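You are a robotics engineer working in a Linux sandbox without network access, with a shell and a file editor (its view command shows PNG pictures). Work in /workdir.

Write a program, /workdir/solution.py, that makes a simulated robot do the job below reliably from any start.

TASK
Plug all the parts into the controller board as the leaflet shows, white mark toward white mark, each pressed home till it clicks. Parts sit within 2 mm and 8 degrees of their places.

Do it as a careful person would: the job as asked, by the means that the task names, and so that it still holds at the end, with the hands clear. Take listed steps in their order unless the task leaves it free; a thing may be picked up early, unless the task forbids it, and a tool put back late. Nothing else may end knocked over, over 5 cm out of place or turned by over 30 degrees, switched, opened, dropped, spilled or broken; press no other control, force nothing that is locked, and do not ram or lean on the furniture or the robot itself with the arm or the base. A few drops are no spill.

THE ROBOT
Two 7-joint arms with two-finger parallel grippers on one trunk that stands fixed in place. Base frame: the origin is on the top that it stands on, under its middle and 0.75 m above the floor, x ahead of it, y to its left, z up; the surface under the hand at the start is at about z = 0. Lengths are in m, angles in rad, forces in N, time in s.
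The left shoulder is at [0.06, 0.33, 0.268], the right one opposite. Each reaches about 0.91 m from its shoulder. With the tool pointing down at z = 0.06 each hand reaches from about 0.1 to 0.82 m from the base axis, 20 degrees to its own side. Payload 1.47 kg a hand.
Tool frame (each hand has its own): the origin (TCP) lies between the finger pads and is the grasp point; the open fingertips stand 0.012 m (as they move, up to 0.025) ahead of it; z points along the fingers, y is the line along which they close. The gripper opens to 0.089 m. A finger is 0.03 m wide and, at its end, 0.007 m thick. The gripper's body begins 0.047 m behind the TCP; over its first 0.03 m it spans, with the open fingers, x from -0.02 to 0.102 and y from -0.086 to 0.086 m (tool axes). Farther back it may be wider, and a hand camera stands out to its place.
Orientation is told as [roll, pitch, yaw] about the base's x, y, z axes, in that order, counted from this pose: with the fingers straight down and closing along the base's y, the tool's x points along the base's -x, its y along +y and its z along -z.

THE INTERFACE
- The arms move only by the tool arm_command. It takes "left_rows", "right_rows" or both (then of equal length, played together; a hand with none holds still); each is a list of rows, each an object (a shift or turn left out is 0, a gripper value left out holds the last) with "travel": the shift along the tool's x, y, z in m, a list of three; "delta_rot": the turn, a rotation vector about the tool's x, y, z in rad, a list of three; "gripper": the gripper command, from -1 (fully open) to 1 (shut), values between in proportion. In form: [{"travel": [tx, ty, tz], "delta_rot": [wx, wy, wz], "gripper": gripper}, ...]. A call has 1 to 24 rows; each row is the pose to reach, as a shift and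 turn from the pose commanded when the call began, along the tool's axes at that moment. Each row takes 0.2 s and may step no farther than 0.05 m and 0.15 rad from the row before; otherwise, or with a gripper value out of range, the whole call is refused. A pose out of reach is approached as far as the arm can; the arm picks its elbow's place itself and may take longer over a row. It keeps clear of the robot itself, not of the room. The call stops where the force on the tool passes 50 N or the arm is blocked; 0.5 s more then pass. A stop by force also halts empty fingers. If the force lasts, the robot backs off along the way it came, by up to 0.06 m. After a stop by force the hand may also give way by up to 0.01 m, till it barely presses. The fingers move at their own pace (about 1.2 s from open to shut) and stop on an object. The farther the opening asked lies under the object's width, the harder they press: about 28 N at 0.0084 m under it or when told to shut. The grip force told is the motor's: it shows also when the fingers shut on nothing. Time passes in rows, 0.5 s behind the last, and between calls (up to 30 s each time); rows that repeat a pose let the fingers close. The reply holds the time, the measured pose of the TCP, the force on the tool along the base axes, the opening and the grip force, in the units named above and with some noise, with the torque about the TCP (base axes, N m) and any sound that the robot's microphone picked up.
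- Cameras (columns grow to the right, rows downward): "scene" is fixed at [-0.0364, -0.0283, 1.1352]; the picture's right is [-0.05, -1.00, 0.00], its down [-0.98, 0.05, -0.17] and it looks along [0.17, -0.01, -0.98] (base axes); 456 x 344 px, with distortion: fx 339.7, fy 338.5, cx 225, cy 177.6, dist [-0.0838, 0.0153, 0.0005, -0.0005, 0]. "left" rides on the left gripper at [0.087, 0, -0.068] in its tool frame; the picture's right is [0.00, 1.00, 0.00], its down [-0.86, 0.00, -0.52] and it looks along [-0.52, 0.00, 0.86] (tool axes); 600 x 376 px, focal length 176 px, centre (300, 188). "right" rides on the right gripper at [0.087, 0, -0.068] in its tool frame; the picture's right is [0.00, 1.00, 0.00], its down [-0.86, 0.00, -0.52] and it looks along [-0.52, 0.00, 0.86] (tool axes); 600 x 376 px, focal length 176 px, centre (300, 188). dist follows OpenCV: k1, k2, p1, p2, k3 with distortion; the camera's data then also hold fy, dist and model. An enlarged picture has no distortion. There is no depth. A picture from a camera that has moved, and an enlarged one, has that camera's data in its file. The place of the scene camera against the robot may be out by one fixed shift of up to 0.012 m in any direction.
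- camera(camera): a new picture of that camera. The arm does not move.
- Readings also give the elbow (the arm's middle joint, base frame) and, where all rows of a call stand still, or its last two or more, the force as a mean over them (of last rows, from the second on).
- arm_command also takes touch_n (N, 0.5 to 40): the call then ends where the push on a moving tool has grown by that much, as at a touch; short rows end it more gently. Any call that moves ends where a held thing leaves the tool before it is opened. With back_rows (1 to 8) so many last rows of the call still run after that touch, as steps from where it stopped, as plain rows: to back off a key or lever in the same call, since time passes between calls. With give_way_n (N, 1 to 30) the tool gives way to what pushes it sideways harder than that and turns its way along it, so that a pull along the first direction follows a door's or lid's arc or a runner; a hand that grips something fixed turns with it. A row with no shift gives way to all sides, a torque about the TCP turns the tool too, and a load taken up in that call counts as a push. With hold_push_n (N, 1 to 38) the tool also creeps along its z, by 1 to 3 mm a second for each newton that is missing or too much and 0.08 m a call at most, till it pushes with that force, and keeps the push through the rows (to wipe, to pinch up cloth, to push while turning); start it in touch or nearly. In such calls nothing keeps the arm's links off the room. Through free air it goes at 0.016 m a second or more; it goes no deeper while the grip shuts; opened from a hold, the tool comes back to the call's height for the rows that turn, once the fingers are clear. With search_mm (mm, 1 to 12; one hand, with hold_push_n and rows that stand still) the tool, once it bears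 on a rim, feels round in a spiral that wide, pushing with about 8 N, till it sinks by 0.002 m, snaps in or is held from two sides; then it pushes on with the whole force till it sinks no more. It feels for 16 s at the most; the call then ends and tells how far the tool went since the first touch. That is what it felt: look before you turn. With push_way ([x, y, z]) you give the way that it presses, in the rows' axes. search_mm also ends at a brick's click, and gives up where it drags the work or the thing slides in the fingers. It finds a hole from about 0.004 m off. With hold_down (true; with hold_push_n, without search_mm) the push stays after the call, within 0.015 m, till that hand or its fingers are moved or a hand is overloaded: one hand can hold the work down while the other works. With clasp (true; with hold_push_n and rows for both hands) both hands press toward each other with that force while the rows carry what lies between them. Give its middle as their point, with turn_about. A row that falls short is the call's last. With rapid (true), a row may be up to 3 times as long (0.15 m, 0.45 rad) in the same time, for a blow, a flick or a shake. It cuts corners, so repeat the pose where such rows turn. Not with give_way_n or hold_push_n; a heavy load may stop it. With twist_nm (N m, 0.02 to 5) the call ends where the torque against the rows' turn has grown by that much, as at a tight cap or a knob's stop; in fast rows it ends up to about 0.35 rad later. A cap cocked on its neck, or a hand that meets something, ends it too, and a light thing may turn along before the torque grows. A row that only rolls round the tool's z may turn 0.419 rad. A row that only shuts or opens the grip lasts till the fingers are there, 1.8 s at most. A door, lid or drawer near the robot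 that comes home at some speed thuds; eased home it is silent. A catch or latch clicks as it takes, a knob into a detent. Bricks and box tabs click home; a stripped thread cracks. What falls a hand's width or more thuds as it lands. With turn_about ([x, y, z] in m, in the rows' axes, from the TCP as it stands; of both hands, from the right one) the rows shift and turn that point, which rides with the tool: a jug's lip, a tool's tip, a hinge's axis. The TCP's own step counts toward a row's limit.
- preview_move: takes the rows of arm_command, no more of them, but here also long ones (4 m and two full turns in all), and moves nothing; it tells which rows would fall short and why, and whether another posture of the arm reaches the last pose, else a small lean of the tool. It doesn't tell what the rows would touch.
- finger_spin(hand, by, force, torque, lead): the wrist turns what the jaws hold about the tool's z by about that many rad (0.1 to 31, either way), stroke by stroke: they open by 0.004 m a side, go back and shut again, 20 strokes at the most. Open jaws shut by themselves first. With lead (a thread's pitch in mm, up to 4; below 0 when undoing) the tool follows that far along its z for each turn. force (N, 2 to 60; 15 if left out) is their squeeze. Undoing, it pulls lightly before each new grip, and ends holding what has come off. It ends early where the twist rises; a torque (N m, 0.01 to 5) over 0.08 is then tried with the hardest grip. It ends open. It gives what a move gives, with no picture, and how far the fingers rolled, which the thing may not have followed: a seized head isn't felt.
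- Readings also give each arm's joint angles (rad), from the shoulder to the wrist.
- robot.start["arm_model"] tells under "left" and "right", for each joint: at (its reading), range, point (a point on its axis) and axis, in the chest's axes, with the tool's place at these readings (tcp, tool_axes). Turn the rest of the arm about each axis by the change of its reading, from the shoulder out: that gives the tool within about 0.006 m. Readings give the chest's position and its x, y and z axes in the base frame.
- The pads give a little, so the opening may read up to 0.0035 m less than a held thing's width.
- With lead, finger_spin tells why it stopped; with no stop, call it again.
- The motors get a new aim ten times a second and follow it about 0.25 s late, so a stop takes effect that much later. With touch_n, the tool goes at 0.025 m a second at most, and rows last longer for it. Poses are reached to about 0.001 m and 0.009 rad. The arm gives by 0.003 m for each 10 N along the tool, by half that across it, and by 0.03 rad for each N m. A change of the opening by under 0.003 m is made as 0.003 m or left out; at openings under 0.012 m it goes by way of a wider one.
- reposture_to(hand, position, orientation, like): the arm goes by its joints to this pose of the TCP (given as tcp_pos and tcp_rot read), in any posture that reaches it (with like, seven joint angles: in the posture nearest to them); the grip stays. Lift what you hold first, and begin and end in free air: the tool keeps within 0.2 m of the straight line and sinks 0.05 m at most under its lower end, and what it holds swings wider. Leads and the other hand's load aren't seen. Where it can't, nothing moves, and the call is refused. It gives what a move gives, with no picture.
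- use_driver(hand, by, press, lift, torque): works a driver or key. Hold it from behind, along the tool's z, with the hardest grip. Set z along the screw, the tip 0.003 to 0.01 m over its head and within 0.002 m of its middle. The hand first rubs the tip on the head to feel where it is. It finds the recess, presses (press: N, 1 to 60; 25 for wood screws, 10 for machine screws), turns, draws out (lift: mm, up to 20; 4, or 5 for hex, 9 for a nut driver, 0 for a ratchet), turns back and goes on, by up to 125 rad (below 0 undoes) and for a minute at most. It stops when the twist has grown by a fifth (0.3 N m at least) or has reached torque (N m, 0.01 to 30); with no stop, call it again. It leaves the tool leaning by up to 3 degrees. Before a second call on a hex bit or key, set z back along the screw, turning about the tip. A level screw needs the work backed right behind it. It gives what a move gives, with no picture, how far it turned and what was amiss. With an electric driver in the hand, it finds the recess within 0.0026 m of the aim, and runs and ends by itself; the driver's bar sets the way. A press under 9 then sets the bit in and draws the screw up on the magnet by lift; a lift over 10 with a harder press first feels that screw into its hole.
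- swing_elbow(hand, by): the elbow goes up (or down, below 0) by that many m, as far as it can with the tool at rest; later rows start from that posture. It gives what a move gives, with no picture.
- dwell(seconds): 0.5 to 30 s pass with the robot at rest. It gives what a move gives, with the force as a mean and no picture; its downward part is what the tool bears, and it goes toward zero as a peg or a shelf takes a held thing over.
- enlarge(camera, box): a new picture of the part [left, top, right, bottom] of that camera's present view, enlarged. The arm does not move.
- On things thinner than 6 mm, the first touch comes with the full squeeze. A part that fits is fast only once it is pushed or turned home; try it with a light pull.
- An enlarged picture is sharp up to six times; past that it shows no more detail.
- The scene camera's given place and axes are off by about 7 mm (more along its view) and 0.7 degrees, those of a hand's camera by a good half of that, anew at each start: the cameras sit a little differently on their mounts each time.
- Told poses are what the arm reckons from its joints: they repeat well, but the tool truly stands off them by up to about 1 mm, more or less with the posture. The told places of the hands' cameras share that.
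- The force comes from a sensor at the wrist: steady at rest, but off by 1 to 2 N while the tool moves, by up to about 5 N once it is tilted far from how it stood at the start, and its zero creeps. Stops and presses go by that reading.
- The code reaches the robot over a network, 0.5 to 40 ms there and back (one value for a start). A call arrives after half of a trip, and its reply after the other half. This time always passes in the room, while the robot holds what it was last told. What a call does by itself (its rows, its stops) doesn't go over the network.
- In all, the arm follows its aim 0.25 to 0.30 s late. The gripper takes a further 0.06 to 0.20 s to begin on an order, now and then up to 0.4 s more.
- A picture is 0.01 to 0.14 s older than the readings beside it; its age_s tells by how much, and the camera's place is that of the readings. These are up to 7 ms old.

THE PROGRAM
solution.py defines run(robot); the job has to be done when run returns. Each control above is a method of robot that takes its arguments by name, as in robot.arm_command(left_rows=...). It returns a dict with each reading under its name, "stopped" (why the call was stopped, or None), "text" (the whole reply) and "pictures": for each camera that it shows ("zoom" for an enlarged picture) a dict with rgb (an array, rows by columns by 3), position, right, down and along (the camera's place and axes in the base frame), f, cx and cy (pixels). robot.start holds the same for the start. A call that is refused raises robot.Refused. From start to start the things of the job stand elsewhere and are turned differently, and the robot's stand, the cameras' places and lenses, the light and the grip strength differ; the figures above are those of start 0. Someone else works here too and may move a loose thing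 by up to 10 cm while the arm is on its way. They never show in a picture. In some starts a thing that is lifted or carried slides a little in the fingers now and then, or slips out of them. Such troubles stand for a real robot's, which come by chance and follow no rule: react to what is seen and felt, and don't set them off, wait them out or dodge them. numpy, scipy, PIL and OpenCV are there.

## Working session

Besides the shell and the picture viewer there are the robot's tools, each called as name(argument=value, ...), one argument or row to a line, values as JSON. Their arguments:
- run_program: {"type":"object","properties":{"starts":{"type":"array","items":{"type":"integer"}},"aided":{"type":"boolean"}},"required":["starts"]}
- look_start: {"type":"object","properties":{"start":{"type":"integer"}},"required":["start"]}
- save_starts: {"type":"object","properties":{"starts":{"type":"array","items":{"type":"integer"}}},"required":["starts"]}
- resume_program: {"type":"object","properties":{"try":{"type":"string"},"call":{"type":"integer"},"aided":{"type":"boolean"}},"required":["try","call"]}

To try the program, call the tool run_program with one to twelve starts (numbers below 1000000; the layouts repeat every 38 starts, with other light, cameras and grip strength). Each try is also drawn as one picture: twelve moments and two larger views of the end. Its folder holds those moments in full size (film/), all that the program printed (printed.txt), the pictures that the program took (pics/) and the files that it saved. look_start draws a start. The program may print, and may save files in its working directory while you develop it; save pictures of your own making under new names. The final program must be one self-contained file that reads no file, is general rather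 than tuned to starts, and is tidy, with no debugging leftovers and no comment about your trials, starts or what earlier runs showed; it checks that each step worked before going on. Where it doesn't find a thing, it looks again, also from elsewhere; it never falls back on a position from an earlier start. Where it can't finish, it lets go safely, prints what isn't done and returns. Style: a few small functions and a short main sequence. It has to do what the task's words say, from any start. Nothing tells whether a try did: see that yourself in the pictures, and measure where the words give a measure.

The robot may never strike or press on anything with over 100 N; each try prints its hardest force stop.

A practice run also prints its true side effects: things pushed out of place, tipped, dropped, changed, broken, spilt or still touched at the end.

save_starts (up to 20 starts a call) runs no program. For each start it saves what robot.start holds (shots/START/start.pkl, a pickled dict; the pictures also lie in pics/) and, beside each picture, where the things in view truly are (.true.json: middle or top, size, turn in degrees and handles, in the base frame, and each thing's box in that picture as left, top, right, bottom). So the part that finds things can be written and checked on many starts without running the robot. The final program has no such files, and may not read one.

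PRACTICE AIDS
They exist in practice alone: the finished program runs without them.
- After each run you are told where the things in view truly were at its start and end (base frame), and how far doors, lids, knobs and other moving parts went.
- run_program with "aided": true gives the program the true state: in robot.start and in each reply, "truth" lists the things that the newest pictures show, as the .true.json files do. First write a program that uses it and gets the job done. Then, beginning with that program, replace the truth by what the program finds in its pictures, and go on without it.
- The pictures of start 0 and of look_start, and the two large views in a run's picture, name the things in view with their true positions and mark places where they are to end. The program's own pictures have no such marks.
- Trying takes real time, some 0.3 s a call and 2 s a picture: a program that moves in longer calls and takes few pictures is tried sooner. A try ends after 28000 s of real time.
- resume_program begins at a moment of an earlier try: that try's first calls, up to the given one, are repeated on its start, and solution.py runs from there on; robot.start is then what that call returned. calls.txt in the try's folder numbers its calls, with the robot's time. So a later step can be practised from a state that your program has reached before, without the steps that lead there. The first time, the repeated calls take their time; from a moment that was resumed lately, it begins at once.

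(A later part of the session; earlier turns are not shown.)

```bash
cd /workdir && cat src/g_arm* src/h_job*
```

```text
# ---------------------------------------------------------------- moving an arm

# Where a part is tried on its socket, in steps of a little more than the lead-in's width.
TRIALS = [(0, 0), (-1, 0), (0, -1), (1, 0), (0, 1), (-1, -1), (1, -1), (1, 1), (-1, 1), (0, 0)]


class Trouble(Exception):
    """A step did not go as planned."""


class Lost(Trouble):
    """Something is not where it was last seen."""


class Barred(Trouble):
    """An arm can't get to a pose; the arguments are the arm and that pose."""


class Arm:
    """One arm with its hand and its camera; it keeps the points of what it holds, and whether it has heard a click."""

    def __init__(self, robot, side):
        self.robot, self.side, self.sign = robot, side, SIDES[side]
        self.mount, self.cast, self.load, self.clicked = np.eye(4), None, [], False
        self.home = viewpoint((0.2, 0.6 * self.sign, 0.47), 0.6 * self.sign, 0.2)
        self.note(robot.start)
        picture = robot.start['pictures'][side]
        self.lens = View(self, picture, picture['rgb'])
        self.eye = np.linalg.inv(self.tool) @ self.lens.told

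    def note(self, reply):
        rotation = Rotation.from_euler('xyz', reply[f'{self.side}_tcp_rot']).as_matrix() @ DOWN
        self.tool = pose(reply[f'{self.side}_tcp_pos'], rotation)
        self.joints, self.width = np.array(reply[f'{self.side}_joint angles']), reply[f'{self.side}_grip_width']
        self.clicked |= 'snap' in reply['text']
        if len(self.load) and ('left the tool' in reply['text'] or self.empty()):
            self.load = []
            raise Lost('a part has slipped out of the fingers')
        return reply['stopped']

    def empty(self):
        return self.width < 0.004

    def parked(self):
        return close(self.tool, self.home, 0.02, 0.2)

    def hovers(self, tool):
        return close(self.tool, raised(tool, HOVER), 0.02, 0.3)

    def rows(self, target, stride=0.03):
        """The rows of a straight move."""
        change = np.linalg.inv(self.tool) @ target
        shift, spin = change[:3, 3], rotvec(change[:3, :3])
        count = min(int(max(np.linalg.norm(shift) / stride, np.linalg.norm(spin) / 0.1)) + 1, 24)
        return [{'travel': (shift * share).tolist(), 'delta_rot': (spin * share).tolist()}
                for share in np.arange(1, count + 1) / count]

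    def command(self, rows, **options):
        return self.note(self.robot.arm_command(**{f'{self.side}_rows': rows}, **options))

    def move(self, target, stride=0.03, **options):
        return self.command(self.rows(target, stride), **options)

    def reaches(self, target):
        return 'fall short' not in self.robot.preview_move(**{f'{self.side}_rows': self.rows(target)})['text']

    def grip(self, opening):
        return self.command([{'gripper': 1 - 2 * min(opening / OPEN, 1)}])

    def spread(self, opening):
        if not len(self.load) and abs(opening - self.width) > 0.004:
            self.grip(opening)

    def rest(self, seconds=0.5):
        return self.note(self.robot.dwell(seconds=seconds))

    def route(self, room, tool, lift, refused):
        """Postures that lead through free air to so far over a pose, ending in one that suits going down to it."""
        def untried(joints):
            return all(np.abs(joints - other).max() > 0.3 for other in refused)

        def best(target, near, pull=20):
            joints = np.reshape(list(filter(untried, room.postures(self.side, target))), (-1, 7))
            return list(joints[np.argsort(strain(joints, near) + pull * np.abs(joints - near).max(1))[:1]])

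        def seconds(start, end):
            stops = pieces(self.side, start, end)
            free = all(map(untried, stops)) and room.passable(self.side, start, end, points, [self.joints, goal])
            return len(stops) + np.abs(end - start).max() if free else np.inf

        points = np.vstack([BODY, fingers(self.width), *self.load])
        while len(refused) < 8 and (goals := [joints for low in best(tool, self.joints, 0) for joints in best(raised(tool, lift), low)]):
            goal = goals[0]
            over = [joints for near, low in ((self.joints, self.tool), (goal, raised(tool, lift)))
                    for height in (0.06, 0.15) for joints in best(raised(low, height), near)]
            drawn_in = [joints + share * (tucked(self.side, joints) - joints)
                        for joints in np.linspace(self.joints, goal, 3) for share in (0.15, 0.4, 1)]
            nodes = [self.joints, *over, *drawn_in, goal]
            times = [[seconds(start, end) if i < j else 0 for j, end in enumerate(nodes)] for i, start in enumerate(nodes)]
            _, before = dijkstra(times, directed=False, indices=0, return_predecessors=True)
            path = [len(nodes) - 1]
            while path[0] > 0:
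                path.insert(0, before[path[0]])
            if path[0] == 0:
                return [joints for i, j in pairwise(path) for joints in pieces(self.side, nodes[i], nodes[j])]
            refused.append(goal)
        raise Barred(self, tool)

    def travel(self, room, tool, lift=0, opening=OPEN):
        """Go by the joints to a pose, or to so far over it; an empty hand has an opening there."""
        self.spread(min(opening, self.width))
        refused = []
        while True:
            stops = self.route(room, tool, lift, refused)
            try:
                for joints in stops:
                    self.reposture(joints, raised(tool, lift) if joints is stops[-1] else None)
                return self.spread(opening)
            except self.robot.Refused:
                refused.append(joints)

    def reposture(self, joints, tool=None, halvings=3):
        """Go to a posture, by halves if the robot refuses to make the move in one."""
        tool = pose(*forward(self.side, joints)[2:]) if tool is None else tool
        angles = Rotation.from_matrix(tool[:3, :3] @ DOWN).as_euler('xyz')
        try:
            reply = self.robot.reposture_to(hand=self.side, position=tool[:3, 3].tolist(), orientation=angles.tolist(), like=joints.tolist())
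        except self.robot.Refused:
            if not (halvings and len(self.load)):
                raise
            self.reposture((self.joints + joints) / 2, None, halvings - 1)
            return self.reposture(joints, tool, halvings - 1)
        if self.note(reply):
            raise Lost(reply['stopped'])

    def enlarged(self, left, top, zoom):
        height, width = np.floor_divide(self.lens.rgb.shape[:2], zoom)
        box = [int(edge) for edge in (left, top, left + width, top + height)]
        return self.robot.enlarge(camera=self.side, box=box)['pictures']['zoom']

    def look(self, point, zoom):
        """An enlarged view round a point."""
        self.rest()
        self.lens.told, size = self.tool @ self.eye, np.array(self.lens.rgb.shape[1::-1])
        picture = self.enlarged(*np.clip(self.lens.project(point) - size / zoom / 2, 0, size - size // zoom), zoom)
        return View(self, picture, picture['rgb'])

    def scan(self, zoom, rows):
        """A sharp wide view, put together from rows of enlarged pictures that are brought to one exposure."""
        def evened(tile, row, column):
            gain = whole[row * height:(row + 1) * height, column * width:(column + 1) * width].mean((0, 1)) / tile.mean((0, 1))
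            return np.uint8(np.minimum(tile * gain, 255))

        self.rest(0.7)
        whole = self.robot.camera(camera=self.side)['pictures'][self.side]['rgb']
        height, width = np.floor_divide(whole.shape[:2], zoom)
        tiles = [[self.enlarged(column * width, row * height, zoom) for column in range(zoom)] for row in range(rows)]
        return View(self, tiles[0][0], np.vstack([np.hstack([evened(tile['rgb'], i, j) for j, tile in enumerate(row)])
                                                  for i, row in enumerate(tiles)]))

    def height_over(self, tool):
        return (self.tool - tool)[2, 3]

    def push(self, force):
        """Push straight down with a force, giving way to the sides."""
        self.command([{}] * 10, hold_push_n=force, push_way=(-self.tool[2, :3]).tolist(), give_way_n=1)

    def push_home(self, *forces):
        """Push with one force after the other till the click comes, and ease off."""
        for force in forces:
            if not self.clicked:
                self.push(force)
        self.push(3)

    def caught(self):
        """Whether the held part stays where it is when the hand goes a little forward and back."""
        start, ends = self.tool, []
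        for shift in (0.0025, -0.0025):
            self.move(pose((shift, 0, 0)) @ start, 0.001, touch_n=5)
            ends.append(self.tool[0, 3])
        self.move(start)
        return np.ptp(ends) < 0.0025

    def insert(self, tool, depth):
        """Try the held part on and round a socket of this depth till it sinks in, and push it; tell whether it is in."""
        for _ in range(2):
            if self.move(raised(tool, depth + 0.004), touch_n=5):
                break
            self.rest()
        if self.height_over(tool) > depth + 0.008:
            raise Lost('something is in the way')
        sunk = 0.62 * depth
        for aim in (pose((x * 1.6 * MM, y * 1.6 * MM, 0)) @ tool for x, y in TRIALS):
            self.move(pose((*aim[:2, 3], self.tool[2, 3] - MM), tool[:3, :3]), touch_n=5)
            self.move(raised(aim, -0.003), 0.0015, touch_n=4)
            self.push(14)
            if self.clicked or self.height_over(tool) < sunk:
                self.push_home(27)
                if self.clicked or self.caught():
                    return True
            sunk = max(sunk, self.height_over(tool) - 1.8 * MM)
            self.rise(tool[2, 3] + depth + 0.01)
        return False

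    def rise(self, height):
        """Go straight up to a height."""
        self.move(raised(self.tool, max(height - self.tool[2, 3], 0)))

    def let_go(self):
        """Open the fingers a little and rise clear."""
        self.load = []
        self.grip(self.width + 2 * PLAY)
        self.rise(self.tool[2, 3] + HOVER)


# ---------------------------------------------------------------- the job

class Job:
    """Both arms, what they know of the table, and the sockets that are done."""

    def __init__(self, robot):
        self.arms = [Arm(robot, side) for side in SIDES]
        self.seated, self.barred, self.bench, self.first_sight, self.stale = [], [], None, None, True
        self.lookouts, self.mishaps = cycle([(0.31, 0.4), (0.25, 0.3), (0.35, 0.5)]), 0

    def bring(self, arm, tool, lift=0, opening=OPEN):
        """Get the other arm out of the way and this one to a pose, or to so far over it."""
        room = Room(self.bench.heights() if self.bench else np.zeros(CELLS, np.float32))
        for other in self.arms:
            if other is not arm and not other.parked():
                other.travel(room, other.home)
        if arm:
            arm.travel(room, tool, lift, opening)

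    def view_board(self, arm, ahead, middle):
        """A wide view from so far ahead over the board, which is thought to lie at that y, and its pose in that view."""
        for x, y in ((ahead, 0.1), (0.28, -0.1), (0.25, 0.25), (0.22, 0)):
            self.bring(arm, viewpoint((x, middle + y * arm.sign, 0.45), 0, 0.33))
            view = arm.scan(4, 3)
            if (board := find_board(view, find_marks(view, 0.2))) is not None:
                return view, raised(board, BOARD_TOP - board[2, 3])
        raise Lost('the board is not in sight')

    def calibrate(self, arm, overview, board):
        """Learn how the arm's camera sits and tints; give the board's pose as it then shows."""
        views = [overview]
        for x, y, yaw, pitch in ((-0.12, 0, 0, 0), (-0.08, -0.07, 1.57, 0.1), (-0.08, 0.07, -1.57, 0.1)):
            self.bring(arm, viewpoint(apply(board, (x, y * arm.sign, 0.19)), yaw * arm.sign, pitch))
            views.append(arm.scan(2, 2))
        if (board := calibrate(arm, views, board)) is None:
            raise Lost("the board's marks are not clear")
        arm.cast = white_balance(overview, board)
        return board

    def survey(self):
        """Map the table and find the loose parts, each time from other places."""
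        views, board = [], self.bench.board if self.bench else np.eye(4)
        ahead, aside = next(self.lookouts)
        for arm in self.arms:
            view, board = self.view_board(arm, ahead, board[1, 3])
            if arm.cast is None:
                board = self.calibrate(arm, view, board)
            self.bring(arm, viewpoint((ahead, board[1, 3] + aside * arm.sign, 0.45), 0, 0.33))
            views += [view, arm.scan(4, 3)]
        self.bench, self.first_sight = Bench(*map_ground(views, board), board, self.seated), self.first_sight or (views, board)
        self.bench.seek(views, *self.first_sight)
        self.barred, self.stale = [], False

    def examine(self, arm, part):
        """Look closely at a part from where the arm is, and from other sides in doubt or after mishaps."""
        sides = iter(np.arctan2(-arm.tool[0, 1], arm.tool[1, 1]) + np.pi * np.array([1, 0.5, -0.5, 0.25, -0.25]))
        while self.bench.inspect(part, arm.look(part.middle(), 3)):
            for yaw in sides if self.bench.doubtful(part) or len(part.patches) < min(self.mishaps, 3) else []:
                with suppress(Barred):
                    self.bring(arm, viewpoint(part.middle() + turn(2, yaw) @ (-0.13, 0, 0.18), yaw, 0))
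                    break
            else:
                return
        raise Lost(f'the {part.kind.name} is not where it was')

    def take(self, part, grip):
        """Come down round a part and close on it; give the grip as it has turned out."""
        arm, tool = grip.arm, part.pose @ np.linalg.inv(grip.hold)
        part.patches = []
        if not arm.reaches(tool):
            raise Barred(arm, tool)
        arm.command([row | {'gripper': 1 - 2 * (grip.width + 2 * PLAY) / OPEN} for row in arm.rows(raised(tool, HOVER))])
        if not arm.move(tool, touch_n=7):
            arm.grip(0)
        if arm.empty() or not -grip.slack < arm.width - grip.width < 0.003:
            arm.let_go()
            raise Lost(f'the {part.kind.name} was not gripped')
        self.bench.loose.remove(part)
        hold = pose((np.linalg.inv(arm.tool) @ tool)[:3, 3] * (1, 0, 1)) @ grip.hold
        arm.load = apply(hold, part.kind.corners)
        return grip._replace(hold=hold)

    def set_down(self, kind, grip, goal):
        """Carry the held part to a place and let go of it there."""
        arm, tool = grip.arm, goal @ np.linalg.inv(grip.hold)
        self.bring(arm, tool, HOVER)
        if not arm.reaches(tool):
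            raise Barred(arm, tool)
        arm.move(raised(tool, -MM), touch_n=5)
        if arm.height_over(tool) > 0.009:
            raise Lost('something is in the way')
        arm.let_go()
        self.bench.loose.append(Part(kind, goal))

    def sight(self, arm, point):
        """The board's pose as the arm's camera shows it near a point; if the marks are hidden, from nearer the robot."""
        for step_back in (0, 0.06, 0.06):
            if step_back:
                with suppress(Barred):
                    self.bring(arm, pose((-step_back, 0, step_back / 2)) @ arm.tool)
            seen = sight_board(arm.look(point, 2), self.bench.board, point)
            if seen is not None or (seen := sight_board(arm.scan(3, 3), self.bench.board, point)) is not None:
                return seen
        raise Lost('the board is not where it was')

    def plug_in(self, socket, grip, seat):
        """Carry the held part to its socket and push it home."""
        arm, board = grip.arm, self.bench.board
        self.bring(arm, seat @ np.linalg.inv(grip.hold), HOVER)
        self.bench.place(self.sight(arm, seat[:3, 3]))
        seat = self.bench.board @ np.linalg.inv(board) @ seat
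        tool = seat @ np.linalg.inv(grip.hold)
        if not close(self.bench.board, board, 0.01, 0.1):
            self.stale = True
            return self.plug_in(socket, grip, seat)
        if not arm.hovers(tool):
            self.bring(arm, tool, HOVER)
        if not arm.reaches(tool):
            raise Barred(arm, tool)
        if not arm.insert(tool, socket.kind.rim - socket.kind.foot):
            self.barred.append((arm, tool))
            raise Trouble(f'the {socket.kind.name} did not go in')
        off_seat = pose((arm.tool - tool)[:3, 3] * (1, 1, 0))
        arm.let_go()
        if not arm.clicked:
            self.press(arm, socket.kind, off_seat @ seat)

    def press(self, arm, kind, seat):
        """Press a part that sits in its socket harder than the grip can, with the shut fingertips."""
        top = raised(seat, kind.size[2] + reach(0))
        tool = min((top @ pose(rotation=turn(2, yaw) @ DOWN) for yaw in np.arange(4) * np.pi / 2),
                   key=lambda tool: strain(inverse(arm.side, tool), arm.joints).min(initial=np.inf))
        self.bring(arm, tool, 0.04, opening=0)
        arm.move(raised(tool, 0.01), touch_n=5)
        if arm.move(raised(tool, -0.003), 0.0015, touch_n=4) and arm.height_over(tool) < 0.006:
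            arm.push_home(20, 30, 38, 38)
        arm.rise(tool[2, 3] + HOVER)
        if not arm.clicked:
            raise Lost(f'the {kind.name} did not click')

    def put_back(self, part, grip):
        """After a failed step, return a part that is still held, or else lower it where it is; get the hand clear."""
        arm = grip.arm
        with suppress(Trouble):
            arm.rise(0.13)
            if len(arm.load):
                return self.set_down(part.kind, grip, part.pose)
        self.stale = True
        with suppress(Trouble):
            if len(arm.load):
                arm.move(raised(arm.tool, 0.02 - arm.tool[2, 3]), touch_n=5)
                arm.let_go()
        arm.rise(0.13)

    def choose(self, socket):
        """A part for a socket, first one that has fallen on the board, and the next step with it."""
        def rank(part):
            return self.bench.fixed[cells(part.middle())] < BOARD_TOP - MM, flips(part.kind, part.pose), not part.patches

        for part in sorted((part for part in self.bench.loose if part.kind is socket.kind), key=rank):
            if step := Planner(self.bench, self.arms, part, socket, self.barred).plan():
                return part, step
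        raise Lost(f'no {socket.kind.name} is in sight and in reach')

    def advance(self, socket):
        """Do the next thing toward filling a socket: look at a part, set it down better, or plug it in."""
        part, step = self.choose(socket)
        arm, tool = step.grip.arm, part.pose @ np.linalg.inv(step.grip.hold)
        if not (part.patches and arm.hovers(tool)):
            self.bring(arm, tool, HOVER, step.grip.opening)
            return self.examine(arm, part)
        grip = self.take(part, step.grip)
        try:
            arm.move(raised(tool, HOVER))
            self.plug_in(socket, grip, step.goal) if step.seats else self.set_down(part.kind, grip, step.goal)
        except Trouble:
            self.put_back(part, grip)
            raise

    def fill(self, socket):
        """Work on a socket till its part has clicked, looking over the table again whenever something is amiss."""
        surveys = self.mishaps = 0
        for _ in range(30):
            try:
                if self.stale:
                    surveys += 1
                    self.survey()
                self.advance(socket)
            except Barred as trouble:
                self.barred.append(trouble.args)
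            except Trouble as trouble:
                print(trouble)
                self.mishaps += 1
                self.stale |= isinstance(trouble, Lost)
            for arm in self.arms:
                if arm.clicked:
                    arm.clicked = False
                    return self.seated.append(socket)
            if self.stale and surveys == 6:
                return


def run(robot):
    job = Job(robot)
    for socket in 2 * SOCKETS:
        if socket not in job.seated:
            job.fill(socket)
    with suppress(Trouble):
        job.bring(None, None)
    if left_over := [socket.kind.name for socket in SOCKETS if socket not in job.seated]:
        print('Not plugged in:', ', '.join(left_over))
```

```bash
cd /workdir && cat dev/hooks.py; cat lg.sh; cat dev/ins.py; cat dev/ld.py; nproc; free -g
```

```text
# ======== dev logging (not part of the final program)
import pickle, time, re, traceback
np.set_printoptions(precision=1, suppress=True, linewidth=200)
LOG = open('log.txt', 'w'); NOW = [0]; TRUTH = [None]; NPIC = [0]; BOARD = [None]
def log(*a): print(f'{NOW[0]:6.1f}', *a, file=LOG, flush=True)
class Spy:
    def __init__(s, r): s.r, s.start, s.Refused, s.n = r, r.start, r.Refused, 0
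    def __getattr__(s, name):
        def f(**k):
            s.n += 1
            try: rep = getattr(s.r, name)(**k)
            except s.Refused as e: log('  REFUSED', name, e, np.array(k.get('like', [])), np.array(k.get('position', [])) * 1e3); raise
            NOW[0] = rep.get('time_s', NOW[0]); TRUTH[0] = rep.get('truth', TRUTH[0])
            side = k.get('hand') or ('left' if 'left_rows' in k else 'right' if 'right_rows' in k else None)
            extra = ' | '.join(l for l in rep['text'].split('\n') if not re.match(r'(time_s|left_|right_|chest|\w+ joints allow)', l))
            if name in ('arm_command', 'reposture_to'):
                o = {a: b for a, b in k.items() if a in ('touch_n', 'hold_push_n', 'search_mm')}
                log(f'  #{s.n} {name[:3]} {side[0]}', np.array(rep[side + '_tcp_pos']) * 1e3, 'F', np.array(rep[side + '_force']), f"w {rep[side + '_grip_width'] * 1e3:.1f}", o or '',
                    str(np.array(rep[side + '_joint angles'])) + ('*' if np.abs(np.array(rep[side + '_joint angles']) - k['like']).max() > .3 else '') if 'like' in k else '', rep['stopped'] or '', extra[:300])
            elif name == 'preview_move' and 'every row' not in extra: log('  preview', extra[:300])
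            return rep
        return f
def pdesc(p):
    T = p.pose; d = T[:3, 0] if T[2, 2] > .7 else T[:3, 2]
    return f"{p.kind.name} {p.middle() * 1e3} tilt {np.degrees(np.arccos(np.clip(T[2, 2], -1, 1))):.0f} dir {np.degrees(np.arctan2(d[1], d[0])):.0f} up {'xyz'[np.abs(T[2, :3]).argmax()]} m {p.margin:.0f}"
def tdesc(T): return f"({T[:3, 3] * 1e3} tilt {np.degrees(np.arcsin(np.clip(-T[2, 0], -1, 1))):.0f} yaw {np.degrees(np.arctan2(-T[0, 1], T[1, 1])):.0f})"
def near_truth(point):
    if not TRUTH[0]: return ''
    T = TRUTH[0]; T = T['things'] if isinstance(T, dict) and 'things' in T else T
    if isinstance(T, dict): T = [t for v in T.values() for t in (v['things'] if isinstance(v, dict) else v)]
    T = [t for t in T if 'centre' in t]
    if not T: return ''
    t = min(T, key=lambda t: np.linalg.norm(t['centre'] - point)); return f"TRUE {t['name'][:12]} err {(point - t['centre']) * 1e3} yaw {t.get('yaw')} tilt {t.get('tilt')}"
def hook(owner, name, after=None, before=None):
    f = owner[name] if isinstance(owner, dict) else getattr(owner, name)
    def g(*a, **k):
        t = time.process_time()
        if before: before(*a, **k)
        try: r = f(*a, **k)
        except Trouble as e: log('!!', name, type(e).__name__, e if not isinstance(e, Barred) else tdesc(e.args[1])); raise
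        if after: after(r, time.process_time() - t, *a, **k)
        return r
    owner.__setitem__(name, g) if isinstance(owner, dict) else setattr(owner, name, g)
def dump(name, views):
    pickle.dump([(v.arm.side, v.arm.mount, v.arm.cast, BOARD[0], v.told, v.focal, v.centre, cv2.imencode('.png', v.rgb)[1], v.opening) for v in views], open(name, 'wb'))
def shot(view, tag):
    NPIC[0] += 1; dump(f'v{NPIC[0]:03}_{tag}.pkl', [view]); return NPIC[0]
def after_seek(r, t, b, views, *first):
    BOARD[0] = b.board
    dump(f'survey{int(NOW[0])}.pkl', views); log(f'SEEK {t:.0f}s', len(b.loose), 'board', b.board[:3, 3] * 1e3)
    pickle.dump((b.ground, b.level, b.board, [(p.kind.name, p.pose) for p in b.loose], [SOCKETS.index(s) for s in b.seated]), open(f'bench{int(NOW[0])}.pkl', 'wb'))
    for p in b.loose: log('    ', pdesc(p))
hook(Bench, 'seek', after_seek)
hook(Bench, 'inspect', lambda r, t, b, p, v: log(f'INSPECT v{shot(v, "part")} {t:.1f}s', r, pdesc(p), 'q', np.array([a.score(p.kind, p.pose) / p.kind.area for a in p.patches]), near_truth(p.middle())))
hook(Planner, 'plan', lambda s, t, P: log(f'PLAN {t:.1f}s', P.kind.name, s and f"{s.grip.arm.side} c {s.cost:.1f} w {s.grip.width * 1e3:.1f} {tdesc(P.part.pose @ np.linalg.inv(s.grip.hold))} -> {'SEAT' if s.seats else 'spot'} {tdesc(s.goal @ np.linalg.inv(s.grip.hold))}"))
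OLD = [None, None]
def after_sight(r, t, view, board, point):
    if r is not None: BOARD[0] = r
    log(f'SIGHT v{shot(view, "board")}', r is not None and (len(match_marks(view, find_marks(view, .15), r)[1]), (apply(r @ np.linalg.inv(board), point) - point) * 1e3),
        near_truth(apply(view.arm.tool, view.arm.load.min(0) / 2 + view.arm.load.max(0) / 2)) if len(view.arm.load) else '')
hook(globals(), 'sight_board', after_sight)
hook(Arm, 'insert', lambda r, t, arm, tool, depth: log('INSERT', r, 'click' if arm.clicked else 'silent', (arm.tool - tool)[:3, 3] * 1e3), lambda arm, tool, depth: log('HOME', tool[:3, 3] * 1e3))
def before_take(job, part, grip): OLD[1:] = [grip, part]; log('TAKE', part.kind.name)
hook(Job, 'take', None, before_take)
hook(globals(), 'calibrate', lambda r, t, arm, views, b: log('CAL', arm.side, arm.mount[:3, 3] * 1e3, rotvec(arm.mount[:3, :3]) * 1e3, r is not None and r[:3, 3] * 1e3))
for _n in ('advance', 'survey'): hook(Job, _n)
hook(Job, 'press', None, lambda j, arm, k, seat: log('PRESS top', (seat[2, 3] + k.size[2] + reach(0)) * 1e3))
hook(Job, 'put_back', None, lambda *a: log('PUTBACK'))
hook(Job, 'fill', lambda r, t, job, s: log('FILLED', s.kind.name, s in job.seated))
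_run = run
def run(robot):
    try: _run(Spy(robot))
    except Exception: log(traceback.format_exc()); raise
#!/bin/bash
# lg.sh RUN [from] [to]: log between times
awk -v a=${2:-0} -v b=${3:-1e9} '$1+0>=a && $1+0<=b' /workdir/runs/$1*/log.txt | sed "s/  */ /g; s/\[ /[/g; s/^ //; s/{'touch_n': /T/; s/{'hold_push_n': /P/; s/'search_mm': /S/; s/stopped in row [0-9]* ([a-z]* hand): the force on the tool changed by as much as was asked[^|]*/TOUCH /g; s/stopped in row [0-9]* ([a-z]* hand): it sank and bears again, or is held from two sides/SANK/g; s/the [a-z]* tool went since the first touch//; s/; the commanded pose is now the measured one//g; s/ arm / /; s/reposture_to it found no way there; nothing moved//" | grep -v '^[0-9.]* [a-z0-9 -]* \[.*\] tilt [0-9]* dir' | cut -c1-${W:-200}
import re, sys, glob, numpy as np
np.set_printoptions(precision=1, suppress=True)
def vec(s): return np.array([float(x) for x in s.replace(',', ' ').split()])
def parse(path):
    L = open(path).read().split('\n'); out = []; cur = None; kind = None; side=None
    for l in L:
        if 'TAKE' in l: kind = l.split('TAKE ')[1]
        m = re.search(r'SIGHT.*TRUE (.*) err \[(.*)\] yaw (\S+) tilt (\S+)', l)
        if m: err = (vec(m[2]), float(m[3]), m[4])
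        m = re.search(r'^\s*(\S+) HOME \[(.*)\]', l)
        if m: cur = dict(t=float(m[1]), kind=kind, home=vec(m[2]), err=err, ev=[], res=None, press=None, pev=[]); out.append(cur); continue
        if cur is None: continue
        m = re.search(r'#(\d+) arm (\w) \[(.*?)\] F \[(.*?)\] w (\S+) (\{.*?\})?(.*)', l)
        if m:
            e = dict(n=int(m[1]), side=m[2], p=vec(m[3]), F=vec(m[4]), w=float(m[5]), o=m[6] or '', txt=m[7], t=float(l.split()[0]))
            if cur['res'] is None: cur['ev'].append(e)
            elif cur['press'] is not None: cur['pev'].append(e)
        m = re.search(r'INSERT (\w+) (\w+)', l)
        if m: cur['res'] = m[1][0] + m[2][0]
        m = re.search(r'PRESS top (\S+)', l)
        if m: cur['press'] = float(m[1])
        if 'FILLED' in l or '!! advance' in l: cur = None
    return out
def line(c):
    s = f"{c['t']:5.0f} {c['kind'][:7]:7} {c['ev'][0]['side']} e{c['err'][0][2]:4.1f} y{c['err'][1]:4.0f}"
    for e in c['ev']:
        d = e['p'] - c['home']
        if "'touch_n': 4" in e['o'] and ' T' not in s: s += f" T{d[2]:4.1f}"
        elif 'search' in e['o']: s += f" S({d[0]:.1f},{d[1]:.1f},{d[2]:.1f})" + ('k' if 'sank' in e['txt'] else '') + ('!' if 'snap' in e['txt'] else '')
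        elif 'hold_push' in e['o']: s += f" P{d[2]:.1f} F({e['F'][0]:.0f},{e['F'][1]:.0f})" + ('!' if 'snap' in e['txt'] else '')
        elif "'touch_n': 4" in e['o']: s += f" c{d[0]:.1f}" + ('*' if 'as much' in e['txt'] else '')
    s += f" {c['res']}"
    for e in c['pev']:
        if 'touch' in e['o']: s += f" | t{e['p'][2] - c['press']:.1f}"
        if 'hold_push' in e['o']: s += f" p{e['p'][2] - c['press']:.1f}" + ('!' if 'snap' in e['txt'] else '')
    return s
if __name__ == '__main__':
    for a in sys.argv[1:]:
        for p in glob.glob(f'runs/{a}/log.txt'):
            print(p)
            for c in parse(p):
                if c['ev']: print(line(c))
import glob,pickle,sys,json,time
for f in sorted(glob.glob('/workdir/src/[a-h]_*.py')): exec(compile(open(f).read(),f,'exec'))
np.set_printoptions(precision=2,suppress=True,linewidth=170)
class FakeArm:
    def __init__(s,side): s.side,s.mount,s.board,s.width=side,np.eye(4),None,.0887; s.joints=np.array([0,0,0,2,0,1.2,0.])
    def hovers(s,t): return False
    def parked(s): return False
def load(n):
    A={s:FakeArm(s) for s in SIDES}
    V=[View(A[s],p,cv2.imdecode(im,1)) for s,p,im in pickle.load(open(sorted(glob.glob(f'/workdir/runs/01[01]_start{n}/out.pkl'))[-1],'rb'))]
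    return A,V
def truth(n):
    T={}
    for c in ['scene','left','right']:
        for t in json.load(open(f'/workdir/shots/{n}/pics/000_{c}.true.json'))['things']: T[(t['name'],tuple(t['centre']))]=t
    return list(T.values())
def save(im,n='a'): cv2.imwrite(f'/tmp/{n}.png',np.ascontiguousarray(im[...,::-1]) if im.ndim==3 else im)
def cal(n,pr=False):
    A,V=load(n)
    for k,s in enumerate(SIDES):
        W=V[5*k:5*k+5]; b=find_board(W[0],find_marks(W[0],.2)); c=0; A[s].board=calibrate(A[s],W,raised(b,BOARD_TOP-b[2,3]))
        if pr:
            M=[match_marks(v,find_marks(v,.08),A[s].board) for v in W]
            print(n,s,c,[len(m[1]) for m in M],np.array([np.abs(mark_errors([m],A[s].board)).mean()*.2 for m in M if len(m[1])]),A[s].mount[:3,3]*1000,rotvec(A[s].mount[:3,:3])*1000,A[s].board[:2,3]*1000,round(np.degrees(rotvec(A[s].board[:3,:3])[2]),2))
    return A,[V[i] for i in (0,4,5,9)]
def warp(v,P):
    uv=v.project(P).astype('f4'); return cv2.remap(v.rgb,uv[...,0],uv[...,1],cv2.INTER_LINEAR)
NAMES={'plug-in relay':RELAY,'smoothing capacitor':CAPACITOR,'two-way terminal plug':PLUGS[0],'three-way terminal plug':PLUGS[1],'four-way terminal plug':PLUGS[2],'yellow plug-in fuse':FUSES[0],'red plug-in fuse':FUSES[1],'motor driver module':DRIVER,'processor module':PROCESSOR,'plug-in buzzer':BUZZER,'display module':DISPLAY,'orange pointer knob':KNOB}
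def desc(p):
    T=p.pose; up=T[2,2]>.7; d=T[:3,0] if up else T[:3,2]
    return f"{p.kind.name[:9]:9} {(p.middle()*1e3).round(1)} tilt {np.degrees(np.arccos(np.clip(T[2,2],-1,1))):.0f} dir {np.degrees(np.arctan2(d[1],d[0])):.0f} up {'xyz'[np.abs(T[2,:3]).argmax()]} m {p.margin:.0f}"
def overlay(v,p,r=.04,g=.0004):
    m=p.middle(); P=Patch(v,m,g,r); im=v.sample(sheet(P.corner,P.shape,g)).copy(); c=np.zeros(P.shape,'u1'); d,w=P.draw(p.kind,p.pose); c[w[1:]]=d
    e=(c!=np.roll(c,1,0))|(c!=np.roll(c,1,1)); im[e]=im[e]//2+(127,0,127); return im[::-1,::-1]
KINDS={s.kind.name:s.kind for s in SOCKETS}
def bench(run,i=0):
    f=sorted(glob.glob(f'/workdir/runs/{run}'+('' if run[-1]=='/' else '*/')+'bench*.pkl'),key=lambda f:int(f.split('bench')[1][:-4]))[i]
    ground,level,B,P,*S=pickle.load(open(f,'rb')); b=Bench(ground,level,B,[SOCKETS[i] for i in sum(S,[])]); b.loose=[Part(KINDS[k],T) for k,T in P]; return b
def TP(p,tilt,yaw): return pose(np.array(p)*MM,turn(2,np.radians(yaw))@turn(1,-np.radians(tilt))@DOWN)
def arm_at(side,q,w=.089,board=None):
    a=Arm.__new__(Arm); a.side=side; a.joints=np.array(q,float); a.tool=pose(*forward(side,a.joints)[2:]); a.width=w; a.load=np.zeros((0,3)); g=a.sign=SIDES[side]; a.home=viewpoint((0.2,0.6*g,0.47),0.6*g,0.2); a.board=board; return a
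def views(pat):
    out=[]
    for f in sorted(glob.glob('/workdir/runs/'+pat)):
        for side,mount,cast,board,told,focal,centre,im,*op in pickle.load(open(f,'rb')):
            v=View.__new__(View); v.arm=FakeArm(side); v.arm.mount,v.arm.cast,v.arm.board=mount,cast,board; v.told,v.focal,v.centre,v.rgb=told,focal,centre,cv2.imdecode(im,1); v.opening=(op or [.0887])[0]; out.append(v)
    return out
def getbench(n):
    if glob.glob(f'/workdir/runs/017_start{n}/bench*'): return bench(f'017_start{n}/')
    ground,level,B,P=pickle.load(open(f'/tmp/bench{n}.pkl','rb')); b=Bench(ground,level,B,[]); b.loose=[Part(list(NAMES.values())[k],T) for k,T in P]; return b
def compare(n,b,tol=3):
    T=[t for t in truth(n%38) if t['name'] in NAMES]; seen=set()
    for p in b.loose:
        t=min(T,key=lambda t:np.linalg.norm(t['centre']-p.middle())); e=(p.middle()-t['centre'])*1e3
        if np.linalg.norm(e)<20: seen.add(id(t))
        if np.linalg.norm(e)<20 and (NAMES[t['name']] is not p.kind or np.linalg.norm(e)>tol): print(' ',n,desc(p),'|',t['name'],e.round(1),t['yaw'],t['tilt'])
    for t in T:
        if id(t) not in seen and not any(np.linalg.norm(np.subtract(t['centre'],u['centre']))<.01 for u in T if id(u) in seen): print(' ',n,'MISSED',t['name'],t['centre'],t['yaw'],t['tilt'])
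2
               total        used        free      shared  buff/cache   available
Mem:               3           0           3           0           0           3
Swap:              0           0           0
```

```bash
cd /workdir && cat dev/t_seek.py; ls runs | tr '\n' ' '; for r in 2 5 7 14; do echo; echo == $r; ls runs/018_start$r/survey* | tr '\n' ' '; grep -E "SEEK|FILLED|!! (adv|sur)" runs/018_start$r/log.txt | cut -c1-110 | head -70; done
```

```text
exec(open('dev/ld.py').read())
for n in map(int,sys.argv[1:]):
    A,V=cal(n); B=A['right'].board
    for a in A.values(): a.cast=white_balance([v for v in V if v.arm is a][0],B)
    t=time.time(); b=Bench(*map_ground(V,B),B,[]); b.seek(V,V,B); print('START',n,round(time.time()-t),len(b.loose))
    T=[t for t in truth(n) if t['name'] in NAMES]
    for p in b.loose:
        t=min(T,key=lambda t:np.linalg.norm(t['centre']-p.middle())); e=(p.middle()-t['centre'])*1e3
        bad=NAMES[t['name']] is not p.kind or np.linalg.norm(e)>3
        if bad: print(' ',desc(p),'|',(e.round(1),t['yaw'],t['tilt']) if np.linalg.norm(e)<20 else '')
    pickle.dump((b.ground,b.level,b.board,[(list(NAMES.values()).index(p.kind),p.pose) for p in b.loose]),open(f'/tmp/bench{n}.pkl','wb'))
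002_start1 004_start0 005_start0 006_start0 007_start0 008_start0 008_start38 009_start0 010_start19 010_start7 011_start1 011_start10 011_start19 011_start28 011_start30 011_start7 012_start1 013_start1 014_start1 015_start1 016_start0 017_start11 017_start14 017_start16 017_start17 017_start20 017_start21 017_start22 017_start23 017_start25 017_start31 017_start37 017_start4 018_start0 018_start14 018_start16 018_start2 018_start21 018_start3 018_start5 018_start7 019_start2 019_start3 
== 2
runs/018_start2/survey1134.pkl runs/018_start2/survey1904.pkl runs/018_start2/survey2213.pkl runs/018_start2/survey2430.pkl runs/018_start2/survey2683.pkl runs/018_start2/survey2871.pkl runs/018_start2/survey312.pkl runs/018_start2/survey457.pkl runs/018_start2/survey63.pkl runs/018_start2/survey691.pkl   63.1 SEEK 36s 17 board [ 330.2 -179.8   17. ]
 199.3 !! advance Trouble the 2-way plug did not go in
 242.2 FILLED 2-way plug True
 264.9 !! advance Barred ([ 52.  103.5  30.1] tilt 15 yaw -111)
 264.9 !! advance Barred ([ 57.2 117.1  33.5] tilt 0 yaw -111)
 279.1 !! advance Barred ([ 50.9 100.7  30.1] tilt 15 yaw -111)
 279.1 !! advance Barred ([ 57.2 117.1  33.5] tilt 0 yaw -111)
 279.1 !! advance Lost no 3-way plug is in sight and in reach
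 312.4 SEEK 31s 16 board [ 330.3 -180.    17. ]
 344.6 !! advance Barred ([ 54.9 111.8  30.1] tilt 15 yaw -109)
 426.1 !! advance Lost the 3-way plug was not gripped
 457.4 SEEK 36s 16 board [ 330.3 -180.1   17. ]
 542.4 FILLED 3-way plug True
 630.0 !! advance Trouble the 4-way plug did not go in
 660.2 !! advance Lost the board is not where it was
 691.6 SEEK 30s 15 board [ 329.2 -182.8   17. ]
 755.7 FILLED 4-way plug True
 877.5 FILLED yellow fuse True
1103.5 !! advance Trouble the red fuse did not go in
1134.5 SEEK 25s 13 board [ 329.1 -182.4   17. ]
1241.2 FILLED red fuse True
1320.4 !! advance Trouble the relay did not go in
1373.1 FILLED relay True
1456.0 !! advance Trouble the relay did not go in
1500.3 FILLED relay True
1580.0 !! advance Trouble the relay did not go in
1631.5 !! advance Trouble the relay did not go in
1689.4 !! advance Trouble the relay did not go in
1729.4 !! advance Trouble the relay did not go in
1769.7 !! advance Trouble the relay did not go in
1826.1 !! advance Trouble the relay did not go in
1886.8 !! advance Lost the relay did not click
1904.0 SEEK 21s 10 board [ 326.  -174.7   17. ]
2005.0 !! advance Trouble the relay did not go in
2060.8 !! advance Trouble the relay did not go in
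2102.2 FILLED relay True
2181.9 !! advance Lost the capacitor did not click
2213.6 SEEK 15s 9 board [ 323.7 -176.6   17. ]
2329.5 FILLED capacitor True
2396.7 !! advance Lost the board is not where it was
2430.7 SEEK 14s 8 board [ 324.1 -176.9   17. ]
2498.8 FILLED capacitor True
2651.9 !! advance Lost the motor driver did not click
2683.8 SEEK 12s 7 board [ 321.6 -182.1   17. ]
2789.8 !! advance Trouble the motor driver did not go in
2848.8 !! advance Lost the motor driver did not click
2871.3 SEEK 12s 7 board [ 318.7 -175.8   17. ]
2970.2 FILLED motor driver True
3051.2 FILLED motor driver True
3116.4 FILLED buzzer True
3174.0 FILLED processor True
3236.9 FILLED knob True
3270.7 !! advance Barred ([ 250.7 -271.6   57.7] tilt -0 yaw 1)
3302.6 FILLED knob True
3343.7 !! advance Trouble the display did not go in
3383.6 !! advance Trouble the display did not go in
3423.2 !! advance Trouble the display did not go in
3461.5 !! advance Trouble the display did not go in
3501.0 !! advance Trouble the display did not go in
3543.6 FILLED display True

== 5
runs/018_start5/survey1025.pkl runs/018_start5/survey1084.pkl runs/018_start5/survey1458.pkl runs/018_start5/survey1611.pkl runs/018_start5/survey1763.pkl runs/018_start5/survey1978.pkl runs/018_start5/survey2254.pkl runs/018_start5/survey2413.pkl runs/018_start5/survey2606.pkl runs/018_start5/survey2747.pkl runs/018_start5/survey2895.pkl runs/018_start5/survey307.pkl runs/018_start5/survey3257.pkl runs/018_start5/survey3481.pkl runs/018_start5/survey3620.pkl runs/018_start5/survey3707.pkl runs/018_start5/survey3864.pkl runs/018_start5/survey3959.pkl runs/018_start5/survey4055.pkl runs/018_start5/survey4222.pkl runs/018_start5/survey4305.pkl runs/018_start5/survey4395.pkl runs/018_start5/survey4561.pkl runs/018_start5/survey461.pkl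 runs/018_start5/survey4949.pkl runs/018_start5/survey5227.pkl runs/018_start5/survey5263.pkl runs/018_start5/survey537.pkl runs/018_start5/survey5381.pkl runs/018_start5/survey5418.pkl runs/018_start5/survey5503.pkl runs/018_start5/survey5632.pkl runs/018_start5/survey5811.pkl runs/018_start5/survey5938.pkl runs/018_start5/survey6114.pkl runs/018_start5/survey6202.pkl runs/018_start5/survey655.pkl runs/018_start5/survey67.pkl runs/018_start5/survey6752.pkl runs/018_start5/survey7000.pkl runs/018_start5/survey7125.pkl runs/018_start5/survey715.pkl runs/018_start5/survey7200.pkl runs/018_start5/survey7328.pkl runs/018_start5/survey789.pkl runs/018_start5/survey847.pkl runs/018_start5/survey975.pkl   67.8 SEEK 39s 17 board [330.7 220.1  17. ]
 196.0 FILLED 2-way plug True
 279.6 !! advance Trouble the 3-way plug did not go in
 307.6 SEEK 33s 16 board [404.2 183.3  17. ]
 386.8 FILLED 3-way plug True
 432.0 !! advance Lost something is in the way
 461.4 SEEK 29s 15 board [400.9 180.9  17. ]
 508.8 !! advance Lost the 4-way plug was not gripped
 537.0 SEEK 32s 14 board [400.4 181.   17. ]
 625.4 FILLED 4-way plug True
 625.4 !! advance Lost no yellow fuse is in sight and in reach
 655.0 SEEK 31s 13 board [400.4 180.8  17. ]
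 655.0 !! advance Lost no yellow fuse is in sight and in reach
 715.6 SEEK 27s 14 board [400.7 181.   17. ]
 759.7 !! advance Lost the yellow fuse is not where it was
 789.0 SEEK 29s 14 board [400.6 180.9  17. ]
 789.0 !! advance Lost no yellow fuse is in sight and in reach
 847.7 SEEK 37s 14 board [400.8 181.2  17. ]
 943.2 !! advance Lost the yellow fuse was not gripped
 975.3 SEEK 28s 14 board [400.7 181.   17. ]
 975.3 !! advance Lost no yellow fuse is in sight and in reach
1025.2 SEEK 31s 14 board [400.7 180.8  17. ]
1025.2 !! advance Lost no yellow fuse is in sight and in reach
1025.2 FILLED yellow fuse False
1084.6 SEEK 32s 13 board [400.6 181.3  17. ]
1149.4 FILLED red fuse True
1319.3 FILLED relay True
1427.5 !! advance Lost the relay did not click
1458.6 SEEK 28s 12 board [401.  180.9  17. ]
1581.9 !! advance Lost the relay did not click
1611.1 SEEK 22s 12 board [400.8 180.7  17. ]
1733.1 !! advance Lost the relay did not click
1763.9 SEEK 23s 12 board [400.9 181.2  17. ]
1893.4 !! advance Trouble the relay did not go in
1946.4 !! advance Lost the relay did not click
1978.1 SEEK 25s 12 board [398.  180.6  17. ]
2097.8 FILLED relay True
2175.5 !! advance Trouble the relay did not go in
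2225.4 !! advance Lost the relay did not click
2254.1 SEEK 23s 11 board [397.9 180.6  17. ]
2382.0 !! advance Lost the relay did not click
2413.3 SEEK 27s 11 board [397.9 180.8  17. ]
2529.2 !! advance Trouble the relay did not go in
2578.3 !! advance Lost the relay did not click
2606.1 SEEK 22s 11 board [398.1 180.4  17. ]
2722.6 !! advance Lost the relay did not click
2747.8 SEEK 23s 11 board [397.9 180.2  17. ]
2869.2 !! advance Lost the relay did not click
2895.3 SEEK 25s 10 board [397.8 180.3  17. ]
2948.1 FILLED relay False
3124.6 !! advance Trouble the capacitor did not go in
3175.6 !! advance Trouble the capacitor did not go in
3229.2 !! advance Lost the capacitor did not click
3257.2 SEEK 26s 11 board [398.2 180.2  17. ]
3389.9 !! advance Trouble the capacitor did not go in
3452.3 !! advance Lost the capacitor did not click
3481.4 SEEK 23s 11 board [395.2 173.3  17. ]
3592.2 !! advance Lost something is in the way
3620.4 SEEK 24s 10 board [395.2 173.2  17. ]
3676.1 !! advance Lost something is in the way
3707.2 SEEK 25s 11 board [395.1 173.2  17. ]
3788.3 FILLED capacitor False
3839.4 !! advance Lost the capacitor did not click
3864.6 SEEK 22s 11 board [393.  172.5  17. ]
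3932.3 !! advance Lost something is in the way
3959.0 SEEK 25s 10 board [393.2 173.3  17. ]
4028.1 !! advance Lost something is in the way
4055.3 SEEK 24s 11 board [393.1 172.5  17. ]
4193.0 !! advance Lost the capacitor did not click
4222.1 SEEK 22s 11 board [392.3 172.6  17. ]

== 7
runs/018_start7/survey1052.pkl runs/018_start7/survey1110.pkl runs/018_start7/survey1202.pkl runs/018_start7/survey1617.pkl runs/018_start7/survey1776.pkl runs/018_start7/survey198.pkl runs/018_start7/survey2606.pkl runs/018_start7/survey2786.pkl runs/018_start7/survey2821.pkl runs/018_start7/survey2855.pkl runs/018_start7/survey2892.pkl runs/018_start7/survey2929.pkl runs/018_start7/survey3032.pkl runs/018_start7/survey335.pkl runs/018_start7/survey66.pkl runs/018_start7/survey791.pkl runs/018_start7/survey851.pkl runs/018_start7/survey908.pkl runs/018_start7/survey991.pkl   66.0 SEEK 39s 17 board [ 330.5 -179.6   17. ]
 161.1 !! advance Trouble the 2-way plug did not go in
 198.4 SEEK 35s 14 board [ 330.9 -179.6   17. ]
 275.8 FILLED 2-way plug True
 312.4 !! advance Lost a part has slipped out of the fingers
 335.0 SEEK 30s 16 board [ 329.4 -182.1   17. ]
 455.3 FILLED 3-way plug True
 530.7 !! advance Trouble the 4-way plug did not go in
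 568.3 FILLED 4-way plug True
 744.4 !! advance Trouble the yellow fuse did not go in
 764.7 !! advance Lost a part has slipped out of the fingers
 791.8 SEEK 29s 13 board [ 327.8 -179.    17. ]
 791.8 !! advance Lost no yellow fuse is in sight and in reach
 851.9 SEEK 29s 11 board [ 328.1 -179.    17. ]
 851.9 !! advance Lost no yellow fuse is in sight and in reach
 908.9 SEEK 29s 14 board [ 328.1 -178.9   17. ]
 960.1 !! advance Lost the yellow fuse was not gripped
 991.9 SEEK 32s 13 board [ 328.2 -178.8   17. ]
 991.9 !! advance Lost no yellow fuse is in sight and in reach
1052.9 SEEK 32s 11 board [ 328.2 -179.2   17. ]
1052.9 !! advance Lost no yellow fuse is in sight and in reach
1110.5 SEEK 25s 14 board [ 328.1 -178.9   17. ]
1169.9 !! advance Lost the yellow fuse was not gripped
1169.9 FILLED yellow fuse False
1202.5 SEEK 28s 13 board [ 328.1 -178.8   17. ]
1308.8 FILLED red fuse True
1359.9 FILLED relay True
1444.0 FILLED relay True
1524.7 !! advance Trouble the relay did not go in
1587.6 !! advance Lost the relay did not click
1617.3 SEEK 24s 10 board [ 325.  -181.1   17. ]
1745.2 !! advance Lost the relay did not click
1776.0 SEEK 17s 11 board [ 319.8 -185.8   17. ]
1879.8 FILLED relay True
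1966.5 FILLED capacitor True
2038.4 FILLED capacitor True
2118.3 !! advance Trouble the motor driver did not go in
2148.6 FILLED motor driver True
2211.4 FILLED motor driver True
2264.8 !! advance Trouble the buzzer did not go in
2325.9 FILLED buzzer True
2331.6 !! advance Barred ([ 152.7 -209.8   31. ] tilt -0 yaw -128)
2355.6 !! advance Barred ([ 296.  -207.2   51.2] tilt 20 yaw -3)
2382.3 !! advance Barred ([ 130. -200.   26.] tilt -0 yaw -128)
2471.7 !! advance Trouble the processor did not go in
2533.9 FILLED processor True
2572.2 !! advance Lost the knob was not gripped
2606.4 SEEK 8s 3 board [ 317.1 -180.6   17. ]
2659.0 FILLED knob True
2720.3 FILLED knob True
2761.3 FILLED display True
2761.3 !! advance Lost no yellow fuse is in sight and in reach
2786.3 SEEK 5s 0 board [ 317.  -180.8   17. ]
2786.3 !! advance Lost no yellow fuse is in sight and in reach
2821.8 SEEK 3s 1 board [ 316.9 -180.7   17. ]
2821.8 !! advance Lost no yellow fuse is in sight and in reach
2855.9 SEEK 5s 0 board [ 317.  -180.9   17. ]
2855.9 !! advance Lost no yellow fuse is in sight and in reach
2892.4 SEEK 5s 0 board [ 316.9 -181.2   17. ]
2892.4 !! advance Lost no yellow fuse is in sight and in reach
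2929.2 SEEK 2s 1 board [ 317.1 -180.9   17. ]
3000.6 !! advance Lost the yellow fuse was not gripped
3032.8 SEEK 5s 0 board [ 316.9 -180.7   17. ]
3032.8 !! advance Lost no yellow fuse is in sight and in reach
3032.8 FILLED yellow fuse False

== 14
runs/018_start14/survey1009.pkl runs/018_start14/survey1115.pkl runs/018_start14/survey1660.pkl runs/018_start14/survey1910.pkl runs/018_start14/survey2169.pkl runs/018_start14/survey2403.pkl runs/018_start14/survey2514.pkl runs/018_start14/survey2622.pkl runs/018_start14/survey2880.pkl runs/018_start14/survey3255.pkl runs/018_start14/survey3511.pkl runs/018_start14/survey3590.pkl runs/018_start14/survey3641.pkl runs/018_start14/survey3695.pkl runs/018_start14/survey3753.pkl runs/018_start14/survey3804.pkl runs/018_start14/survey3857.pkl runs/018_start14/survey3958.pkl runs/018_start14/survey4116.pkl runs/018_start14/survey4163.pkl runs/018_start14/survey4229.pkl runs/018_start14/survey4365.pkl runs/018_start14/survey441.pkl runs/018_start14/survey4412.pkl runs/018_start14/survey4833.pkl runs/018_start14/survey50.pkl runs/018_start14/survey5029.pkl runs/018_start14/survey5335.pkl runs/018_start14/survey5533.pkl runs/018_start14/survey5624.pkl runs/018_start14/survey5666.pkl runs/018_start14/survey5735.pkl runs/018_start14/survey651.pkl runs/018_start14/survey900.pkl   50.3 SEEK 33s 17 board [329.2  20.3  17. ]
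 114.3 !! advance Barred ([424.2 509.8  28.1] tilt -60 yaw -0)
 207.6 !! advance Trouble the 2-way plug did not go in
 239.4 FILLED 2-way plug True
 375.7 FILLED 3-way plug True
 410.5 !! advance Lost a part has slipped out of the fingers
 441.2 SEEK 27s 15 board [329.   20.1  17. ]
 586.2 FILLED 4-way plug True
 617.6 !! advance Lost the yellow fuse was not gripped
 651.7 SEEK 31s 14 board [327.4  19.3  17. ]
 775.1 FILLED yellow fuse True
 866.7 !! advance Barred ([ 268.1 -192.    39. ] tilt -15 yaw 166)
 900.3 SEEK 28s 13 board [327.5  19.6  17. ]
 987.1 !! advance Barred ([ 267.5 -191.8   38.5] tilt -15 yaw 166)
1009.2 SEEK 27s 13 board [327.4  19.1  17. ]
1074.2 !! advance Lost no red fuse is in sight and in reach
1115.0 SEEK 24s 13 board [340.6   8.6  17. ]
1320.8 !! advance Trouble the red fuse did not go in
1370.9 FILLED red fuse True
1449.2 !! advance Trouble the relay did not go in
1491.0 !! advance Trouble the relay did not go in
1549.9 !! advance Trouble the relay did not go in
1601.2 !! advance Trouble the relay did not go in
1617.4 !! advance Lost a part has slipped out of the fingers
1660.2 SEEK 18s 12 board [338.1   6.8  17. ]
1738.0 !! advance Trouble the relay did not go in
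1797.0 !! advance Trouble the relay did not go in
1851.9 !! advance Trouble the relay did not go in
1880.9 !! advance Lost the board is not where it was
1910.5 SEEK 21s 12 board [333.8  -2.1  17. ]
1992.8 !! advance Trouble the relay did not go in
2031.5 !! advance Trouble the relay did not go in
2070.7 !! advance Trouble the relay did not go in
2129.4 !! advance Trouble the relay did not go in
2169.2 SEEK 23s 12 board [329.8  -9.   17. ]
2250.6 !! advance Trouble the relay did not go in
2250.6 FILLED relay False
2299.1 !! advance Trouble the relay did not go in
2359.6 !! advance Lost the relay did not click
2403.1 SEEK 21s 12 board [324.1 -16.4  17. ]
2481.1 !! advance Lost a part has slipped out of the fingers
2514.7 SEEK 22s 12 board [324.  -16.5  17. ]
2583.5 !! advance Lost the relay was not gripped
2622.2 SEEK 23s 12 board [324.2 -16.2  17. ]
2775.2 FILLED relay True
2839.8 !! advance Lost the board is not where it was
2880.0 SEEK 21s 11 board [327.1 -20.2  17. ]
2951.2 FILLED relay True
3050.4 FILLED capacitor True
3063.8 !! advance Barred ([ 422.9 -215.1   32.6] tilt -60 yaw -113)
3162.7 FILLED capacitor True
3230.7 !! advance Lost the motor driver was not gripped
3255.6 SEEK 15s 8 board [327.  -20.1  17. ]
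3384.9 FILLED motor driver True
3455.1 !! advance Barred ([369.6 326.   38.8] tilt 38 yaw -168)
3484.3 !! advance Lost stopped (left hand): the force on the tool passed its limit at 80 N (the readings are f
3511.3 SEEK 16s 7 board [327.2 -19.8  17. ]
3560.6 !! advance Lost a part has slipped out of the fingers
3590.2 SEEK 15s 7 board [327.2 -20.   17. ]
3615.7 !! advance Lost stopped (left hand): the force on the tool passed its limit at 74 N (the readings are f
3641.5 SEEK 16s 7 board [327.1 -20.3  17. ]
3669.0 !! advance Lost stopped (left hand): the force on the tool passed its limit at 201 N (the readings are 
3695.4 SEEK 15s 7 board [327.  -19.9  17. ]
3720.8 !! advance Lost stopped (left hand): the force on the tool passed its limit at 95 N (the readings are f
3753.2 SEEK 15s 7 board [327.4 -20.1  17. ]
3778.4 !! advance Lost stopped (left hand): the force on the tool passed its limit at 63 N (the readings are f
3804.3 SEEK 15s 7 board [327.3 -20.6  17. ]
3830.7 !! advance Lost stopped (left hand): the force on the tool passed its limit at 336 N (the readings are 
3830.7 FILLED motor driver False
3857.0 SEEK 15s 7 board [327.4 -20.   17. ]
```

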